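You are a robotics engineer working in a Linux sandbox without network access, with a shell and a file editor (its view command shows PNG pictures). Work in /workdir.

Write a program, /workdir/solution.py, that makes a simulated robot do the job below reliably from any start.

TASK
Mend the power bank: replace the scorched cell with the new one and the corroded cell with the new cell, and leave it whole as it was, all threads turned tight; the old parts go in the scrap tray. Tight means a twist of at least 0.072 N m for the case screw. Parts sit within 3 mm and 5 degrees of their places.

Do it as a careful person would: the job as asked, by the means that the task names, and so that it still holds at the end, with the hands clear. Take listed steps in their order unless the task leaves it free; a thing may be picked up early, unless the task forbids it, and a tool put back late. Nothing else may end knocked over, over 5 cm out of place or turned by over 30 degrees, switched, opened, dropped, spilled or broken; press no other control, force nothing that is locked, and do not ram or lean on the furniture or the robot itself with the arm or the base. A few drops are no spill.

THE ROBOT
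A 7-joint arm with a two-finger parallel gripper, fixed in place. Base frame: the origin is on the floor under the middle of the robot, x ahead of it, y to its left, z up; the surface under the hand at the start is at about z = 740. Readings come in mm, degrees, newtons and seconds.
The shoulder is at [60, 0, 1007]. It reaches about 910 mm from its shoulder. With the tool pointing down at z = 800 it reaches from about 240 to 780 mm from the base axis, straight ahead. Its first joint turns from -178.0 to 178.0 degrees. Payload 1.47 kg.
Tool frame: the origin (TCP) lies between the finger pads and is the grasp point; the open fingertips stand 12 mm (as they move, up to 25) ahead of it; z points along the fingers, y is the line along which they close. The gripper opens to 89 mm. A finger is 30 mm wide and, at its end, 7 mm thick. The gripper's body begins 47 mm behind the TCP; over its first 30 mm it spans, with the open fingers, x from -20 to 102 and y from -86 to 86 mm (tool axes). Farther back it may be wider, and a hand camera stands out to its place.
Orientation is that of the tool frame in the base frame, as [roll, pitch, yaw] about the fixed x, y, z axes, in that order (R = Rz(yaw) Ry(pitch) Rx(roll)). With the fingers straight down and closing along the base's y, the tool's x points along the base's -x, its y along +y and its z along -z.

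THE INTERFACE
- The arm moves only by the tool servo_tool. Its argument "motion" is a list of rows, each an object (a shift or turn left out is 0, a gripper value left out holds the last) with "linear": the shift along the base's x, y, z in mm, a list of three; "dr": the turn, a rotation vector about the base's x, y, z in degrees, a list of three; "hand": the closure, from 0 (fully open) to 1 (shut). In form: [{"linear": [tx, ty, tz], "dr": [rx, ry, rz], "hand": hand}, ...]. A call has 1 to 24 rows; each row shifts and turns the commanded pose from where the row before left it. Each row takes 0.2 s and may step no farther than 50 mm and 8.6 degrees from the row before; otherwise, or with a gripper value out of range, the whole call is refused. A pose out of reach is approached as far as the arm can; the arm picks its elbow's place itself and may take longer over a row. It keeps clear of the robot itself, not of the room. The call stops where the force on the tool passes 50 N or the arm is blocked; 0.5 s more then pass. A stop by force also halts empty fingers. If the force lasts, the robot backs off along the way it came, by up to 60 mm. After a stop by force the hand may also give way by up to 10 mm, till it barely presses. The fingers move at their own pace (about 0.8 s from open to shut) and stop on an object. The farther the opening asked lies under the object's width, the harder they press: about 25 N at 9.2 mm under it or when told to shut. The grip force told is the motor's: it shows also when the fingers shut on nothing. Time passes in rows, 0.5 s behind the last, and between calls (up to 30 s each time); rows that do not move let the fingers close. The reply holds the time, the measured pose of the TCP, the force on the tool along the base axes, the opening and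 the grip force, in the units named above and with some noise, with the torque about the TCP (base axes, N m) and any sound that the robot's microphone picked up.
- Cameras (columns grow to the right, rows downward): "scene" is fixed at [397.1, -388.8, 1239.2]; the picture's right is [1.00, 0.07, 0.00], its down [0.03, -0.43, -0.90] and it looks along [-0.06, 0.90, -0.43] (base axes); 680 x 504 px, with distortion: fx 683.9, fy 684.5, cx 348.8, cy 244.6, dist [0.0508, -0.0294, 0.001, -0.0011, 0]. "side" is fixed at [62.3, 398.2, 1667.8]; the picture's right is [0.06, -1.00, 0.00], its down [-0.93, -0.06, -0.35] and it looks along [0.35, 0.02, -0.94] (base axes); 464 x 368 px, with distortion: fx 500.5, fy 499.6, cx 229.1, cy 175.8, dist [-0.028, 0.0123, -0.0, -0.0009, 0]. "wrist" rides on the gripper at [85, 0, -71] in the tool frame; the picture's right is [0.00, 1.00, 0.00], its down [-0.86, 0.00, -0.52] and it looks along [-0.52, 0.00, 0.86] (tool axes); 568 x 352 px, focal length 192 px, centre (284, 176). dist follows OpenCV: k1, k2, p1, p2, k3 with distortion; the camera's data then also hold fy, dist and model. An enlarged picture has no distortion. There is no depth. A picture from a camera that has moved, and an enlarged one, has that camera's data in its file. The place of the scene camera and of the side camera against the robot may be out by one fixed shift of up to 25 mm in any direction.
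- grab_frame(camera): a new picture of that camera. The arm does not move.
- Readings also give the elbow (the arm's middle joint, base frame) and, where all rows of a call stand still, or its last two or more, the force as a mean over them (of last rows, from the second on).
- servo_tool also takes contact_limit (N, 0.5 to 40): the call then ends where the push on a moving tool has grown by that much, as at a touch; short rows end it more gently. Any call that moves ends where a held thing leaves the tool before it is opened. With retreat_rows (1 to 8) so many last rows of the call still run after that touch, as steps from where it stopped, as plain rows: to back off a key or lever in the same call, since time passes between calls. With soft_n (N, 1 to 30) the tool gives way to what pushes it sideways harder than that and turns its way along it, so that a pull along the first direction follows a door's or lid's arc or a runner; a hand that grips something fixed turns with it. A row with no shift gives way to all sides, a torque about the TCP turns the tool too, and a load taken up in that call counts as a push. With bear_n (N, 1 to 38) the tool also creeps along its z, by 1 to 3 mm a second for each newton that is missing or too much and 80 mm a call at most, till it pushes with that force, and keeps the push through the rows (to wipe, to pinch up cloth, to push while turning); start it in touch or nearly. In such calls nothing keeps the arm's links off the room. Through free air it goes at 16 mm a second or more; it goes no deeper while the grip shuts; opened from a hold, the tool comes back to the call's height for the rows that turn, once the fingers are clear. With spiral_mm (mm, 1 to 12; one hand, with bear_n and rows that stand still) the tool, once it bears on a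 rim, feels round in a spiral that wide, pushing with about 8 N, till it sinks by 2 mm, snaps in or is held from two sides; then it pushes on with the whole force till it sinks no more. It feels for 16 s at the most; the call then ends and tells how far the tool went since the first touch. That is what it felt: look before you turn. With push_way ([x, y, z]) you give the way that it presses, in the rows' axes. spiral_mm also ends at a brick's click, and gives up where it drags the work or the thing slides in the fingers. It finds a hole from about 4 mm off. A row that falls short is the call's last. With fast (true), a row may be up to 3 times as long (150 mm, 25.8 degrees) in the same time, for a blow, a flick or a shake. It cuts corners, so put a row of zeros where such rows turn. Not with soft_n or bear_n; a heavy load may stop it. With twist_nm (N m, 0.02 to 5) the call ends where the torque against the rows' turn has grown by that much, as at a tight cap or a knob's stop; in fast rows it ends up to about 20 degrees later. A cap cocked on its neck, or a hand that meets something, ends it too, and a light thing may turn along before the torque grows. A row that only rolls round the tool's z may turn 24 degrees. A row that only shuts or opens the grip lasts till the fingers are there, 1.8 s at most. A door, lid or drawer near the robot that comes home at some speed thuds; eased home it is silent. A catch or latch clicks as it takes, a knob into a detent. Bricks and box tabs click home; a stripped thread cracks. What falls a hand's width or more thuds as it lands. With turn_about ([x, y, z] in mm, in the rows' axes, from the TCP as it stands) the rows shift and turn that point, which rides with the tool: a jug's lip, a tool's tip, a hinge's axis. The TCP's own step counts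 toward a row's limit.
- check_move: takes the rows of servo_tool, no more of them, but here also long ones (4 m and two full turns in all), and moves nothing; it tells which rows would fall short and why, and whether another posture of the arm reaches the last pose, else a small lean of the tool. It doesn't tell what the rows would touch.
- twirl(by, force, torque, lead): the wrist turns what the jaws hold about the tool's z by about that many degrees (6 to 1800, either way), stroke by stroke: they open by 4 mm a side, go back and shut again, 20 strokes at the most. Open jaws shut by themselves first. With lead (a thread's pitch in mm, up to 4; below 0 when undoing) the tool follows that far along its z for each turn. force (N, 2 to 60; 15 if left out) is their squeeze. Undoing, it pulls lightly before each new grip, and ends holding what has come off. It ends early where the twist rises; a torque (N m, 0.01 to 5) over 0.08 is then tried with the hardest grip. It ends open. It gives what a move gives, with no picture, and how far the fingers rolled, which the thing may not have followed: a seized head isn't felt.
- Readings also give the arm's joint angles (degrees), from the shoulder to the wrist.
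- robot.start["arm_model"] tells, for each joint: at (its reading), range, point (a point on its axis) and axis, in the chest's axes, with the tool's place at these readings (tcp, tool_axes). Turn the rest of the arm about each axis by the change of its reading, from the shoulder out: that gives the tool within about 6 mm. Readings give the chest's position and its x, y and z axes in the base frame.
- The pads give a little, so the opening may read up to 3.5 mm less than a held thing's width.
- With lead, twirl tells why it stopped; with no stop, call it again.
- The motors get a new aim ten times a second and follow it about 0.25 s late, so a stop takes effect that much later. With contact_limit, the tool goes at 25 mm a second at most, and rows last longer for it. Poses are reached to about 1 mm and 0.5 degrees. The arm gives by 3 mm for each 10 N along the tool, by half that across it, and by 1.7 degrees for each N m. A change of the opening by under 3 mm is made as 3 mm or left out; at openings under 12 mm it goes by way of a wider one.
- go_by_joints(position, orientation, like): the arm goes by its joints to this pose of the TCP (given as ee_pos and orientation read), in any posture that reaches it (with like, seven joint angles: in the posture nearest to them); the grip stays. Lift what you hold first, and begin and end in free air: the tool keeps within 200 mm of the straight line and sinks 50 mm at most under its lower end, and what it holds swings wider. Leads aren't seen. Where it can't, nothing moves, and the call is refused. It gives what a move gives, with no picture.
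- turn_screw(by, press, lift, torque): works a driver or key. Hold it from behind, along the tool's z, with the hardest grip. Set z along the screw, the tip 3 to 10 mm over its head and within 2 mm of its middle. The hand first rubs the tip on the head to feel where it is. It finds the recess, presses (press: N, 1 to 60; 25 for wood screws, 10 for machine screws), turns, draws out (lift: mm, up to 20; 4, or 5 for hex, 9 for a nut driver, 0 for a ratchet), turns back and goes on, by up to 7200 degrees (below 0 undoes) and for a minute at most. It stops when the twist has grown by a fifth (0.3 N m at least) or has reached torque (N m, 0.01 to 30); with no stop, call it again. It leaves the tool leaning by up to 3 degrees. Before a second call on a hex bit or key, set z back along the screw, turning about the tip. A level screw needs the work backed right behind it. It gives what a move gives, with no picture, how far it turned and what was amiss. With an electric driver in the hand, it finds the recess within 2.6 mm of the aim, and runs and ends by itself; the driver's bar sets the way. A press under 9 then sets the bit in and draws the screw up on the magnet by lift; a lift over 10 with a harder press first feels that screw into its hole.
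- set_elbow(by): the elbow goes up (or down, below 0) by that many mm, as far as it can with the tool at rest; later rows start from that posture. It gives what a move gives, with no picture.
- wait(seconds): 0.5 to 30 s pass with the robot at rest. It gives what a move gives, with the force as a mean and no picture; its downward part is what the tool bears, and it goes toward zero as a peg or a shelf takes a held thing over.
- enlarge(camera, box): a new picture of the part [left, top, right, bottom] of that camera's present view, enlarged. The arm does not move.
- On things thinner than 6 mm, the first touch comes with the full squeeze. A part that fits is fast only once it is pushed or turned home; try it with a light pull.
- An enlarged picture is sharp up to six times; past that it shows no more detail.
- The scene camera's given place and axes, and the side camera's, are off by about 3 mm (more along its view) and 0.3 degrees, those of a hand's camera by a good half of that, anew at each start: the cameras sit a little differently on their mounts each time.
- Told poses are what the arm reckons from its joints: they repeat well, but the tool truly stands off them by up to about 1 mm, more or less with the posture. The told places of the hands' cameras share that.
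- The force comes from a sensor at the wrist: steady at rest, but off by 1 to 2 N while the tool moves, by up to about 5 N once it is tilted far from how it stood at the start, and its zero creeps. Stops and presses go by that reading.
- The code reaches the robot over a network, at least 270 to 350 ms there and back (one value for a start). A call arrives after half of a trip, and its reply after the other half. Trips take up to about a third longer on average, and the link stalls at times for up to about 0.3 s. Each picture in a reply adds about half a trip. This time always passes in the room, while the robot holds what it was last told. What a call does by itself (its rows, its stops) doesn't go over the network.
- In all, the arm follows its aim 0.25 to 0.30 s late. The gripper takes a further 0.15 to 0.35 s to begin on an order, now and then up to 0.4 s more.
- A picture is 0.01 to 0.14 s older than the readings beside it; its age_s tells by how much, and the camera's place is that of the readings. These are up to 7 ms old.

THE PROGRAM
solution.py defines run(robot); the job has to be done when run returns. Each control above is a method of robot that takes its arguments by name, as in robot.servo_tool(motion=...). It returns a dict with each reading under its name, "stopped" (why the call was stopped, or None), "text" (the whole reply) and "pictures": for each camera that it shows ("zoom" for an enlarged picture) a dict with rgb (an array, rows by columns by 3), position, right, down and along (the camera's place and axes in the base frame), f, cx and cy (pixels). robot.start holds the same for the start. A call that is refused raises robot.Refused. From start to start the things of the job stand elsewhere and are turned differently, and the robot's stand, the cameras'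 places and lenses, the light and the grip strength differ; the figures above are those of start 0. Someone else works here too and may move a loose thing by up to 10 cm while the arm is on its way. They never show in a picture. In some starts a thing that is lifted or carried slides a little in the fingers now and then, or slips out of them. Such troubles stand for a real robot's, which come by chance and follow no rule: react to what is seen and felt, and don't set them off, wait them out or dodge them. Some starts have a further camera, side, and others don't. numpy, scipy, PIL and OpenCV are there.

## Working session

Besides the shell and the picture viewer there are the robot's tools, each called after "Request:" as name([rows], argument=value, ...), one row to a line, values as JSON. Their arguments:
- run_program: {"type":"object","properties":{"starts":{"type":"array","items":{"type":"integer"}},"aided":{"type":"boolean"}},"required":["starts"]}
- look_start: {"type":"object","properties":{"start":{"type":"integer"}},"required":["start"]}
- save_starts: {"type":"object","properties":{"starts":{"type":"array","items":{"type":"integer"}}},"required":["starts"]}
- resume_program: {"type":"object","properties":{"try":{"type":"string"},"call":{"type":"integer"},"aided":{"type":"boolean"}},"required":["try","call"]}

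Start 0 reads:
t: 0.0
ee_pos: [386.6, 368.5, 1051.6]
orientation: [180.0, 0.0, 180.0]
contact_force: [0.0, 0.0, 0.0]
ft_torque: [0.0, 0.0, 0.0]
finger_gap: 88.9
grip_force: 0.1
joint angles: [47.8, 2.5, 0.7, 100.1, 0.0, 77.4, -131.5]
elbow: [103.0, 49.0, 1297.0]
chest position: [-0.1, -0.0, 1007.1]
chest axes: [[1.0, -0.0002, 0.0], [0.0002, 1.0, 0.0], [0.0, 0.0, 1.0]]
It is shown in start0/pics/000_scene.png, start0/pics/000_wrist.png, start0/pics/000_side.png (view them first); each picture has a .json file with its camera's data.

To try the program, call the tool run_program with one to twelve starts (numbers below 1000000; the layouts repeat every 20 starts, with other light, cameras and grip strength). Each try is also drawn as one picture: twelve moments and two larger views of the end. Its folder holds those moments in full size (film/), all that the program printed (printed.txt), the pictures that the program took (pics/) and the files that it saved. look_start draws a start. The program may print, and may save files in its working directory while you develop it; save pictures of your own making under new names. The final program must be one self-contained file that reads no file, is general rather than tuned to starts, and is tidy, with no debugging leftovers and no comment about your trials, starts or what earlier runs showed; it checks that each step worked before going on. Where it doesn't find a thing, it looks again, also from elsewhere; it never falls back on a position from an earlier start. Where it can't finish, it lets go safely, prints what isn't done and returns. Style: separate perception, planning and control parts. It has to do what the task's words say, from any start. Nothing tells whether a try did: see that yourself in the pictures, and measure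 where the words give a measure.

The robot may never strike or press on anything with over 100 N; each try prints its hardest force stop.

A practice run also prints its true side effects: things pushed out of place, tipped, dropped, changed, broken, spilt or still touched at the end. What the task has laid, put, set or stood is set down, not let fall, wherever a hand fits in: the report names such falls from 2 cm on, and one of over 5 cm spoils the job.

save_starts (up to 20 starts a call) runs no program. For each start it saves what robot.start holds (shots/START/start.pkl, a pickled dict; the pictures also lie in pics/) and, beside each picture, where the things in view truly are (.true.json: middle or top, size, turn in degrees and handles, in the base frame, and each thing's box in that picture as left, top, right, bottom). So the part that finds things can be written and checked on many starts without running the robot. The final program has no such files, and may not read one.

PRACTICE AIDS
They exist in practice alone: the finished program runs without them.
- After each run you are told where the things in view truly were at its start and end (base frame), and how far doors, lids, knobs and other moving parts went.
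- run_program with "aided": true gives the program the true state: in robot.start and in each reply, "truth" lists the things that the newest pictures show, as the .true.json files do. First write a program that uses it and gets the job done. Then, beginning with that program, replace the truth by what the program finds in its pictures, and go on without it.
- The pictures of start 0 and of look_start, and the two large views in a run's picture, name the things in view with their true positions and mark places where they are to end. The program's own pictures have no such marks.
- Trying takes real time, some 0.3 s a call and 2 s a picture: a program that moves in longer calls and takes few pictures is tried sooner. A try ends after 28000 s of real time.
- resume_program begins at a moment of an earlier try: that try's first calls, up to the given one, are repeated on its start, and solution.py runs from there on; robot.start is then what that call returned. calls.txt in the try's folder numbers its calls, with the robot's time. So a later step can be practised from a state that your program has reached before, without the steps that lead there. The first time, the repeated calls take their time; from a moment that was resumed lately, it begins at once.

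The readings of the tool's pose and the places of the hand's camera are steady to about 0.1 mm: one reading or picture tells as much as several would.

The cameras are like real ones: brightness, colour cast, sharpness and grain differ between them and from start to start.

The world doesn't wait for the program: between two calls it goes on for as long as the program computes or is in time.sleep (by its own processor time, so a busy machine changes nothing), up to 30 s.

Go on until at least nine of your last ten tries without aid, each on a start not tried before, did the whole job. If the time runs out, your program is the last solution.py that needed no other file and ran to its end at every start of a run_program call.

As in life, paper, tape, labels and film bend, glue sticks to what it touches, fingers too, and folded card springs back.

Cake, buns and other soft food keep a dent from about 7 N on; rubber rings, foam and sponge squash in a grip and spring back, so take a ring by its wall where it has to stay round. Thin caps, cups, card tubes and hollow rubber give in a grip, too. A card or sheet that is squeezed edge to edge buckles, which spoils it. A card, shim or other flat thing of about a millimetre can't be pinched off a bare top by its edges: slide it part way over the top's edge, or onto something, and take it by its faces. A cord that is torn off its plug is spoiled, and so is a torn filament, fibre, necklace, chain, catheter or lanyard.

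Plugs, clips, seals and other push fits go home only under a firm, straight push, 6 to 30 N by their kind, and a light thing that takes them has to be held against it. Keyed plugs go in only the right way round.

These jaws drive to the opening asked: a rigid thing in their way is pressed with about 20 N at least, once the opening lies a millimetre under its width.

```bash
cd /workdir; ls -laR . | head -50; cat start0/pics/*.json; nproc; free -g; python3 -V; pip list 2>/dev/null
```

```text
.:
total 16
drwxr-xr-x  4 agent agent 4096 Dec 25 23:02 .
drwxr-xr-x 22 root  root  4096 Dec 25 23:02 ..
drwxr-xr-x  2 agent agent 4096 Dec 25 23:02 pics
drwxr-xr-x  3 agent agent 4096 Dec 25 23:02 start0

./pics:
total 8
drwxr-xr-x 2 agent agent 4096 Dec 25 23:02 .
drwxr-xr-x 4 agent agent 4096 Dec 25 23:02 ..

./start0:
total 12
drwxr-xr-x 3 agent agent 4096 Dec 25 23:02 .
drwxr-xr-x 4 agent agent 4096 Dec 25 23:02 ..
drwxr-xr-x 2 agent agent 4096 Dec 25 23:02 pics

./start0/pics:
total 1080
drwxr-xr-x 2 agent agent   4096 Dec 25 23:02 .
drwxr-xr-x 3 agent agent   4096 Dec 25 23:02 ..
-rw-r--r-- 1 agent agent    272 Jan  1  1970 000_scene.json
-rw-r--r-- 1 agent agent 513602 Jan  1  1970 000_scene.png
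-rw-r--r-- 1 agent agent    271 Jan  1  1970 000_side.json
-rw-r--r-- 1 agent agent 258932 Jan  1  1970 000_side.png
-rw-r--r-- 1 agent agent    195 Jan  1  1970 000_wrist.json
-rw-r--r-- 1 agent agent 305780 Jan  1  1970 000_wrist.png
{"position": [397.1, -388.8, 1239.2], "right": [0.9975, 0.0701, 0.0], "down": [0.03, -0.4278, -0.9034], "along": [-0.0633, 0.9012, -0.4288], "f": 683.9, "cx": 348.8, "cy": 244.6, "fy": 684.5, "dist": [0.0508, -0.0294, 0.001, -0.0011, 0], "model": "radial", "age_s": 0.078}{"position": [62.3, 398.2, 1667.8], "right": [0.0624, -0.9981, 0.0], "down": [-0.9344, -0.0584, -0.3515], "along": [0.3508, 0.0219, -0.9362], "f": 500.5, "cx": 229.1, "cy": 175.8, "fy": 499.6, "dist": [-0.028, 0.0123, -0.0, -0.0009, 0], "model": "radial", "age_s": 0.093}{"position": [302.9, 368.4, 1122.2], "right": [0.0005, 1.0, -0.0006], "down": [0.8561, -0.0001, 0.5168], "along": [0.5168, -0.0007, -0.8561], "f": 191.6, "cx": 284.0, "cy": 176.0, "age_s": 0.024}2
               total        used        free      shared  buff/cache   available
Mem:               3           0           3           0           0           3
Swap:              0           0           0
Python 3.13.15
```

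View /workdir/start0/pics/000_scene.png

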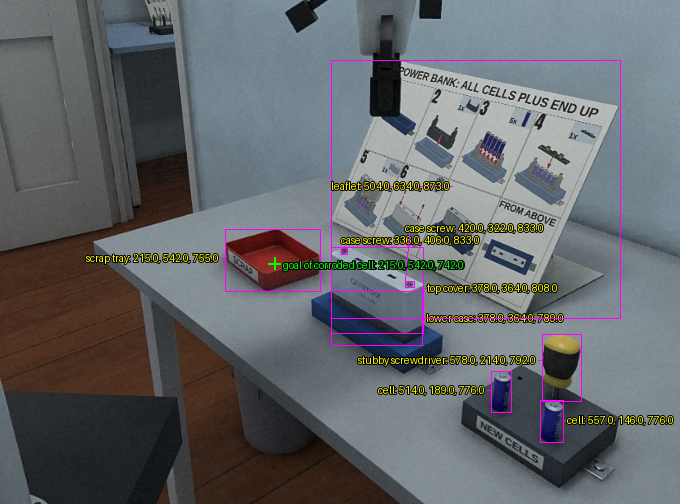

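View /workdir/start0/pics/000_wrist.png

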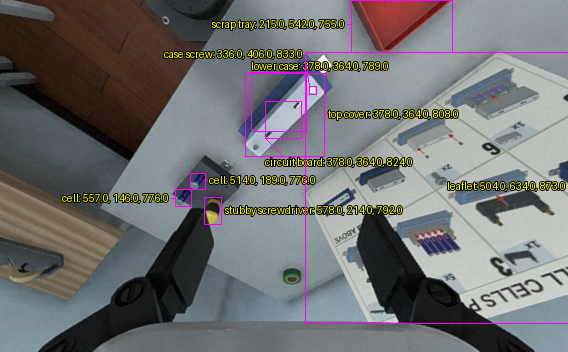

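View /workdir/start0/pics/000_side.png

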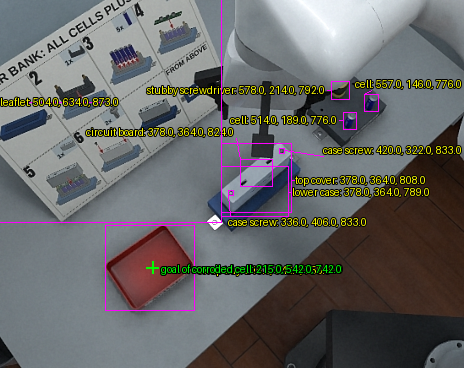

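Request:
save_starts(starts=[0,1,2,3,4,5,6,7,8,9,10,11,12,13,14,15,16,17,18,19])

```text
shots/0: start.pkl, pics/000_scene.true.json, pics/000_wrist.true.json, pics/000_side.true.json
shots/1: start.pkl, pics/000_scene.true.json, pics/000_wrist.true.json, pics/000_side.true.json
shots/2: start.pkl, pics/000_scene.true.json, pics/000_wrist.true.json, pics/000_side.true.json
shots/3: start.pkl, pics/000_scene.true.json, pics/000_wrist.true.json, pics/000_side.true.json
shots/4: start.pkl, pics/000_scene.true.json, pics/000_wrist.true.json, pics/000_side.true.json
shots/5: start.pkl, pics/000_scene.true.json, pics/000_wrist.true.json, pics/000_side.true.json
shots/6: start.pkl, pics/000_scene.true.json, pics/000_wrist.true.json, pics/000_side.true.json
shots/7: start.pkl, pics/000_scene.true.json, pics/000_wrist.true.json, pics/000_side.true.json
shots/8: start.pkl, pics/000_scene.true.json, pics/000_wrist.true.json, pics/000_side.true.json
shots/9: start.pkl, pics/000_scene.true.json, pics/000_wrist.true.json, pics/000_side.true.json
shots/10: start.pkl, pics/000_scene.true.json, pics/000_wrist.true.json, pics/000_side.true.json
shots/11: start.pkl, pics/000_scene.true.json, pics/000_wrist.true.json, pics/000_side.true.json
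shots/12: start.pkl, pics/000_scene.true.json, pics/000_wrist.true.json, pics/000_side.true.json
shots/13: start.pkl, pics/000_scene.true.json, pics/000_wrist.true.json, pics/000_side.true.json
shots/14: start.pkl, pics/000_scene.true.json, pics/000_wrist.true.json, pics/000_side.true.json
shots/15: start.pkl, pics/000_scene.true.json, pics/000_wrist.true.json, pics/000_side.true.json
shots/16: start.pkl, pics/000_scene.true.json, pics/000_wrist.true.json, pics/000_side.true.json
shots/17: start.pkl, pics/000_scene.true.json, pics/000_wrist.true.json, pics/000_side.true.json
shots/18: start.pkl, pics/000_scene.true.json, pics/000_wrist.true.json, pics/000_side.true.json
shots/19: start.pkl, pics/000_scene.true.json, pics/000_wrist.true.json, pics/000_side.true.json
```

```bash
cd /workdir; ls shots/0 shots/0/pics; cat shots/0/pics/*.true.json; python3 -c "
import pickle
s=pickle.load(open('shots/0/start.pkl','rb'))
for k,v in s.items():
    if k!='pictures': print(k,v)
for k,v in s['pictures'].items(): print(k,{a:b for a,b in v.items() if a!='rgb'})
"; python3 -c "
import numpy,scipy,cv2,PIL;print(numpy.__version__,scipy.__version__,cv2.__version__,PIL.__version__)
import importlib
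for m in ['matplotlib','sklearn','torch','skimage','numba']:
    try: importlib.import_module(m);print(m,'ok')
    except Exception as e: print(m,'no')
"
```

```text
shots/0:
pics
start.pkl

shots/0/pics:
000_scene.json
000_scene.png
000_scene.true.json
000_side.json
000_side.png
000_side.true.json
000_wrist.json
000_wrist.png
000_wrist.true.json
{"time_s": 0.0, "things": [{"name": "lower case", "centre": [378.0, 364.0, 789.0], "size": [140.0, 32.0, 87.0], "yaw": -45.0, "tilt": 0, "foot_top_z": [746.0, 833.0], "box": [331, 291, 422, 345]}, {"name": "circuit board", "centre": [378.0, 364.0, 824.0], "size": [132.0, 24.0, 16.0], "yaw": -45.0, "tilt": 0, "foot_top_z": [816.0, 832.0]}, {"name": "top cover", "centre": [378.0, 364.0, 808.0], "size": [140.0, 32.0, 56.0], "yaw": -45.0, "tilt": 0, "foot_top_z": [780.0, 836.0], "box": [331, 247, 423, 333]}, {"name": "cell", "centre": [514.0, 189.0, 776.0], "size": [16.0, 16.0, 65.0], "yaw": -45.0, "tilt": 0, "foot_top_z": [744.0, 809.0], "box": [491, 371, 511, 412]}, {"name": "cell", "centre": [557.0, 146.0, 776.0], "size": [16.0, 16.0, 65.0], "yaw": -45.0, "tilt": 0, "foot_top_z": [744.0, 809.0], "box": [540, 400, 563, 442]}, {"name": "case screw", "centre": [336.0, 406.0, 833.0], "size": [9.0, 9.0, 14.0], "yaw": -45.0, "tilt": 0, "foot_top_z": [826.0, 840.0], "box": [341, 248, 347, 254]}, {"name": "case screw", "centre": [420.0, 322.0, 833.0], "size": [9.0, 9.0, 14.0], "yaw": -45.0, "tilt": 0, "foot_top_z": [826.0, 840.0], "box": [405, 281, 414, 287]}, {"name": "scrap tray", "top": [215.0, 542.0, 742.0], "size": [122.0, 92.0], "yaw": -50.0}, {"name": "stubby screwdriver", "centre": [578.0, 214.0, 792.0], "size": [95.0, 36.0, 33.0], "yaw": -3.0, "tilt": 88, "foot_top_z": [743.0, 841.0], "handles": [[576.0, 213.0, 818.0]], "box":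 [542, 334, 581, 401]}, {"name": "leaflet", "centre": [504.0, 634.0, 873.0], "size": [420.0, 193.0, 265.0], "yaw": -46.0, "tilt": 0, "foot_top_z": [740.0, 1005.0], "box": [331, 60, 620, 318]}, {"name": "scrap tray", "centre": [215.0, 542.0, 755.0], "size": [130.0, 100.0, 30.0], "yaw": -50.0, "tilt": 0, "foot_top_z": [740.0, 770.0], "box": [225, 229, 320, 291]}]}{"time_s": 0.0, "things": [{"name": "lower case", "centre": [378.0, 364.0, 789.0], "size": [140.0, 32.0, 87.0], "yaw": -45.0, "tilt": 0, "foot_top_z": [746.0, 833.0], "box": [221, 166, 288, 216]}, {"name": "circuit board", "centre": [378.0, 364.0, 824.0], "size": [132.0, 24.0, 16.0], "yaw": -45.0, "tilt": 0, "foot_top_z": [816.0, 832.0], "box": [240, 159, 272, 186]}, {"name": "top cover", "centre": [378.0, 364.0, 808.0], "size": [140.0, 32.0, 56.0], "yaw": -45.0, "tilt": 0, "foot_top_z": [780.0, 836.0], "box": [221, 143, 291, 212]}, {"name": "cell", "centre": [514.0, 189.0, 776.0], "size": [16.0, 16.0, 65.0], "yaw": -45.0, "tilt": 0, "foot_top_z": [744.0, 809.0], "box": [343, 112, 356, 129]}, {"name": "cell", "centre": [557.0, 146.0, 776.0], "size": [16.0, 16.0, 65.0], "yaw": -45.0, "tilt": 0, "foot_top_z": [744.0, 809.0], "box": [364, 94, 378, 111]}, {"name": "case screw", "centre": [336.0, 406.0, 833.0], "size": [9.0, 9.0, 14.0], "yaw": -45.0, "tilt": 0, "foot_top_z": [826.0, 840.0], "box": [228, 190, 233, 195]}, {"name": "case screw", "centre": [420.0, 322.0, 833.0], "size": [9.0, 9.0, 14.0], "yaw": -45.0, "tilt": 0, "foot_top_z": [826.0, 840.0], "box": [279, 148, 284, 153]}, {"name": "scrap tray", "top": [215.0, 542.0, 742.0], "size": [122.0, 92.0], "yaw": -50.0}, {"name": "stubby screwdriver", "centre": [578.0, 214.0, 792.0], "size": [95.0, 36.0, 33.0], "yaw": -3.0, "tilt": 88, "foot_top_z": [743.0, 841.0], "handles":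 [[576.0, 213.0, 818.0]], "box": [331, 81, 349, 99]}, {"name": "leaflet", "centre": [504.0, 634.0, 873.0], "size": [420.0, 193.0, 265.0], "yaw": -46.0, "tilt": 0, "foot_top_z": [740.0, 1005.0], "box": [-14, -20, 221, 222]}, {"name": "scrap tray", "centre": [215.0, 542.0, 755.0], "size": [130.0, 100.0, 30.0], "yaw": -50.0, "tilt": 0, "foot_top_z": [740.0, 770.0], "box": [105, 225, 194, 310]}]}{"time_s": 0.0, "things": [{"name": "lower case", "centre": [378.0, 364.0, 789.0], "size": [140.0, 32.0, 87.0], "yaw": -45.0, "tilt": 0, "foot_top_z": [746.0, 833.0], "box": [251, 72, 306, 131]}, {"name": "circuit board", "centre": [378.0, 364.0, 824.0], "size": [132.0, 24.0, 16.0], "yaw": -45.0, "tilt": 0, "foot_top_z": [816.0, 832.0], "box": [265, 101, 301, 138]}, {"name": "top cover", "centre": [378.0, 364.0, 808.0], "size": [140.0, 32.0, 56.0], "yaw": -45.0, "tilt": 0, "foot_top_z": [780.0, 836.0], "box": [245, 73, 324, 156]}, {"name": "cell", "centre": [514.0, 189.0, 776.0], "size": [16.0, 16.0, 65.0], "yaw": -45.0, "tilt": 0, "foot_top_z": [744.0, 809.0], "box": [190, 173, 205, 189]}, {"name": "cell", "centre": [557.0, 146.0, 776.0], "size": [16.0, 16.0, 65.0], "yaw": -45.0, "tilt": 0, "foot_top_z": [744.0, 809.0], "box": [175, 189, 191, 206]}, {"name": "case screw", "centre": [336.0, 406.0, 833.0], "size": [9.0, 9.0, 14.0], "yaw": -45.0, "tilt": 0, "foot_top_z": [826.0, 840.0], "box": [309, 86, 316, 94]}, {"name": "case screw", "centre": [420.0, 322.0, 833.0], "size": [9.0, 9.0, 14.0], "yaw": -45.0, "tilt": 0, "foot_top_z": [826.0, 840.0]}, {"name": "scrap tray", "top": [215.0, 542.0, 742.0], "size": [122.0, 92.0], "yaw": -50.0}, {"name": "stubby screwdriver", "centre": [578.0, 214.0, 792.0], "size": [95.0, 36.0, 33.0], "yaw": -3.0, "tilt": 88, "foot_top_z": [743.0, 841.0], "handles":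 [[576.0, 213.0, 818.0]], "box": [204, 197, 221, 224]}, {"name": "leaflet", "centre": [504.0, 634.0, 873.0], "size": [420.0, 193.0, 265.0], "yaw": -46.0, "tilt": 0, "foot_top_z": [740.0, 1005.0], "box": [305, 52, 568, 323]}, {"name": "scrap tray", "centre": [215.0, 542.0, 755.0], "size": [130.0, 100.0, 30.0], "yaw": -50.0, "tilt": 0, "foot_top_z": [740.0, 770.0], "box": [351, 0, 452, 52]}]}stopped None
text t: 0.0
ee_pos: [386.6, 368.5, 1051.6]
orientation: [180.0, 0.0, 180.0]
contact_force: [0.0, 0.0, 0.0]
ft_torque: [0.0, 0.0, 0.0]
finger_gap: 88.9
grip_force: 0.1
joint angles: [47.8, 2.5, 0.7, 100.1, 0.0, 77.4, -131.5]
elbow: [103.0, 49.0, 1297.0]
chest position: [-0.1, -0.0, 1007.1]
chest axes: [[1.0, -0.0002, 0.0], [0.0002, 1.0, 0.0], [0.0, 0.0, 1.0]]
t 0.0
ee_pos [386.6, 368.5, 1051.6]
orientation [180.0, 0.0, 180.0]
contact_force [0.0, 0.0, 0.0]
ft_torque [0.0, 0.0, 0.0]
finger_gap 88.9
grip_force 0.1
joint angles [47.8, 2.5, 0.7, 100.1, 0.0, 77.4, -131.5]
elbow [103.0, 49.0, 1297.0]
chest position [-0.1, -0.0, 1007.1]
chest axes [[1.0, -0.0002, 0.0], [0.0002, 1.0, 0.0], [0.0, 0.0, 1.0]]
arm_model {'at': [47.75, 2.48, 0.73, 100.11, -0.04, 77.41, -131.49], 'range': [[-175.0, 175.0], [-116.0, 118.0], [-175.0, 175.0], [-3.0, 181.0], [-175.0, 175.0], [-95.0, 178.0], [-175.0, 175.0]], 'point': [[60.0, 0.0, 0.0], [60.0, 0.0, 0.0], [68.5, 9.4, 292.7], [103.3, 48.7, 290.5], [336.1, 311.6, 291.5], [336.1, 311.6, 291.5], [386.5, 368.5, 194.5]], 'axis': [[0.0, 0.0, 1.0], [-0.7402, 0.6724, 0.0], [0.0291, 0.032, 0.9991], [-0.7487, 0.6629, 0.0006], [0.6469, 0.7308, -0.2179], [-0.7488, 0.6628, -0.0001], [0.0002, 0.0, -1.0]], 'slides': [False, False, False, False, False, False, False], 'tcp': [386.5, 368.5, 44.7], 'tool_axes': [[-1.0, 0.0004, -0.0002], [0.0004, 1.0, 0.0], [0.0002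, 0.0, -1.0]]}
scene {'position': array([ 397.1, -388.8, 1239.2]), 'right': array([0.9975, 0.0701, 0.    ]), 'down': array([ 0.03  , -0.4278, -0.9034]), 'along': array([-0.0633,  0.9012, -0.4288]), 'f': 683.9, 'cx': 348.8, 'cy': 244.6, 'fy': 684.5, 'dist': array([ 0.0508, -0.0294,  0.001 , -0.0011,  0.    ]), 'model': 'radial', 'age_s': 0.078}
wrist {'position': array([ 302.9,  368.4, 1122.2]), 'right': array([ 5.e-04,  1.e+00, -6.e-04]), 'down': array([ 8.561e-01, -1.000e-04,  5.168e-01]), 'along': array([ 5.168e-01, -7.000e-04, -8.561e-01]), 'f': 191.6, 'cx': 284.0, 'cy': 176.0, 'age_s': 0.024}
side {'position': array([  62.3,  398.2, 1667.8]), 'right': array([ 0.0624, -0.9981,  0.    ]), 'down': array([-0.9344, -0.0584, -0.3515]), 'along': array([ 0.3508,  0.0219, -0.9362]), 'f': 500.5, 'cx': 229.1, 'cy': 175.8, 'fy': 499.6, 'dist': array([-0.028 ,  0.0123, -0.    , -0.0009,  0.    ]), 'model': 'radial', 'age_s': 0.093}
2.3.5 1.16.1 4.12.0 12.3.0
matplotlib no
sklearn no
torch no
skimage no
numba no
```

```bash
cd /workdir; mkdir -p tmp; python3 -c "
import pickle,numpy as np,cv2
ims=[]
for i in range(20):
    s=pickle.load(open(f'shots/{i}/start.pkl','rb'))
    print(i,s['ee_pos'],s['orientation'],{k:(v['rgb'].shape,v['f'],np.round(v['position'])) for k,v in s['pictures'].items()})
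    im=cv2.resize(s['pictures']['scene']['rgb'],(680,504))[:,:,::-1].copy()
    cv2.putText(im,str(i),(10,30),0,1,(0,255,255),2)
    ims.append(im)
for j in range(0,20,6):
    a=ims[j:j+6]
    while len(a)<6:a.append(ims[0]*0)
    cv2.imwrite(f'tmp/m{j}.png',np.vstack([np.hstack(a[:3]),np.hstack(a[3:])]))
"
```

```text
0 [386.6, 368.5, 1051.6] [180.0, 0.0, 180.0] {'scene': ((504, 680, 3), 683.9, array([ 397., -389., 1239.])), 'wrist': ((352, 568, 3), 191.6, array([ 303.,  368., 1122.])), 'side': ((368, 464, 3), 500.5, array([  62.,  398., 1668.]))}
1 [191.5, 497.3, 1024.2] [-180.0, 0.0, -180.0] {'scene': ((504, 680, 3), 683.9, array([ 527., -436., 1057.])), 'wrist': ((352, 568, 3), 191.6, array([ 107.,  496., 1095.])), 'side': ((368, 464, 3), 465.5, array([ 340.,  225., 1691.]))}
2 [443.8, 61.4, 1011.5] [-180.0, -0.1, 179.9] {'scene': ((504, 680, 3), 683.9, array([-268.,  262., 1477.])), 'wrist': ((352, 568, 3), 191.6, array([ 359.,   63., 1082.])), 'side': ((368, 464, 3), 429.7, array([ 265.,  406., 1760.]))}
3 [367.2, 164.9, 1058.2] [-180.0, 0.0, -180.0] {'scene': ((504, 680, 3), 680.4, array([-220.,  329., 1326.])), 'wrist': ((352, 568, 3), 191.6, array([ 280.,  165., 1129.])), 'side': ((368, 464, 3), 396.1, array([ 518.,  -49., 1695.]))}
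4 [270.3, 410.4, 1000.3] [180.0, 0.0, 180.0] {'scene': ((504, 680, 3), 683.9, array([ 368., -510., 1085.])), 'wrist': ((352, 568, 3), 191.6, array([ 184.,  410., 1071.])), 'side': ((368, 464, 3), 500.5, array([ 245.,  254., 1729.]))}
5 [498.8, 65.0, 1042.6] [-179.9, 0.0, -179.9] {'scene': ((504, 680, 3), 683.9, array([-881.,  228., 1842.])), 'wrist': ((352, 568, 3), 191.6, array([ 415.,   65., 1113.])), 'side': ((368, 464, 3), 359.8, array([ 456.,   17., 1728.]))}
6 [411.8, -100.9, 1082.6] [180.0, 0.0, 179.9] {'scene': ((504, 680, 3), 683.9, array([-306.,  313., 1160.])), 'wrist': ((352, 568, 3), 191.6, array([ 326., -102., 1153.])), 'side': ((368, 464, 3), 500.5, array([ 366.,  -36., 1670.]))}
7 [319.2, 334.2, 1055.8] [180.0, -0.1, 179.9] {'scene': ((504, 680, 3), 683.9, array([ 518., -587., 1064.])), 'wrist': ((352, 568, 3), 191.6, array([ 234.,  336., 1126.])), 'side': ((368, 464, 3), 432.6, array([ 351.,   -2., 1729.]))}
8 [387.0, 81.2, 1062.2] [-180.0, 0.0, 180.0] {'scene': ((504, 680, 3), 606.1, array([ 844., -330., 1410.])), 'wrist': ((352, 568, 3), 191.6, array([ 303.,   82., 1133.])), 'side': ((368, 464, 3), 500.5, array([ 524.,  309., 2050.]))}
9 [518.4, 33.2, 1041.9] [-179.9, 0.0, 180.0] {'scene': ((504, 680, 3), 683.9, array([ 200., -460., 1064.])), 'wrist': ((352, 568, 3), 191.6, array([ 432.,   34., 1112.])), 'side': ((368, 464, 3), 433.6, array([ 256.,  363., 1713.]))}
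10 [132.6, 468.1, 1096.0] [180.0, 0.0, -180.0] {'scene': ((504, 680, 3), 683.9, array([ 490., -250., 1496.])), 'wrist': ((352, 568, 3), 191.6, array([  46.,  467., 1166.])), 'side': ((368, 464, 3), 500.5, array([ 188.,  247., 1768.]))}
11 [198.0, 437.5, 1101.2] [-180.0, 0.0, 180.0] {'scene': ((504, 680, 3), 683.9, array([-422.,  298., 1061.])), 'wrist': ((352, 568, 3), 191.6, array([ 114.,  437., 1172.])), 'side': ((368, 464, 3), 500.5, array([ 189.,   -4., 1659.]))}
12 [294.8, -358.1, 1048.0] [-180.0, 0.0, 180.0] {'scene': ((504, 680, 3), 683.9, array([  28.,  289., 1610.])), 'wrist': ((352, 568, 3), 191.6, array([ 209., -359., 1119.])), 'side': ((368, 464, 3), 480.5, array([ 512., -131., 1766.]))}
13 [456.8, 57.0, 1039.0] [180.0, 0.0, 179.9] {'scene': ((504, 680, 3), 683.9, array([-369.,  294., 1366.])), 'wrist': ((352, 568, 3), 191.6, array([ 371.,   56., 1109.])), 'side': ((368, 464, 3), 500.5, array([ 469.,  211., 1759.]))}
14 [460.2, 4.9, 1011.1] [-179.9, 0.0, -180.0] {'scene': ((504, 680, 3), 683.9, array([-188., -739., 1045.])), 'wrist': ((352, 568, 3), 191.6, array([ 375.,    4., 1082.])), 'side': ((368, 464, 3), 500.5, array([ 338., -380., 1697.]))}
15 [334.5, -292.0, 1001.3] [180.0, 0.0, -180.0] {'scene': ((504, 680, 3), 683.9, array([  32.,  577., 1356.])), 'wrist': ((352, 568, 3), 191.6, array([ 251., -292., 1072.])), 'side': ((368, 464, 3), 485.5, array([ 236.,   60., 1725.]))}
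16 [413.7, 195.8, 1103.3] [-180.0, 0.0, 180.0] {'scene': ((504, 680, 3), 661.6, array([  38.,  446., 1512.])), 'wrist': ((352, 568, 3), 191.6, array([ 329.,  197., 1174.])), 'side': ((368, 464, 3), 500.5, array([ 584.,  286., 2025.]))}
17 [138.0, 407.8, 1084.3] [-179.9, 0.0, -180.0] {'scene': ((504, 680, 3), 646.9, array([ 505., -189., 1522.])), 'wrist': ((352, 568, 3), 191.6, array([  54.,  408., 1155.])), 'side': ((368, 464, 3), 500.5, array([ 194.,  -13., 2036.]))}
18 [377.6, 103.7, 1069.4] [-180.0, 0.0, 180.0] {'scene': ((504, 680, 3), 683.9, array([-427.,  311., 1053.])), 'wrist': ((352, 568, 3), 191.6, array([ 293.,  104., 1140.])), 'side': ((368, 464, 3), 489.3, array([ 416.,  323., 1733.]))}
19 [270.9, 324.1, 1098.6] [-180.0, -0.1, 179.9] {'scene': ((504, 680, 3), 683.9, array([ 173., -452., 1136.])), 'wrist': ((352, 568, 3), 191.6, array([ 187.,  324., 1169.])), 'side': ((368, 464, 3), 397.9, array([ 291.,   40., 1666.]))}
```

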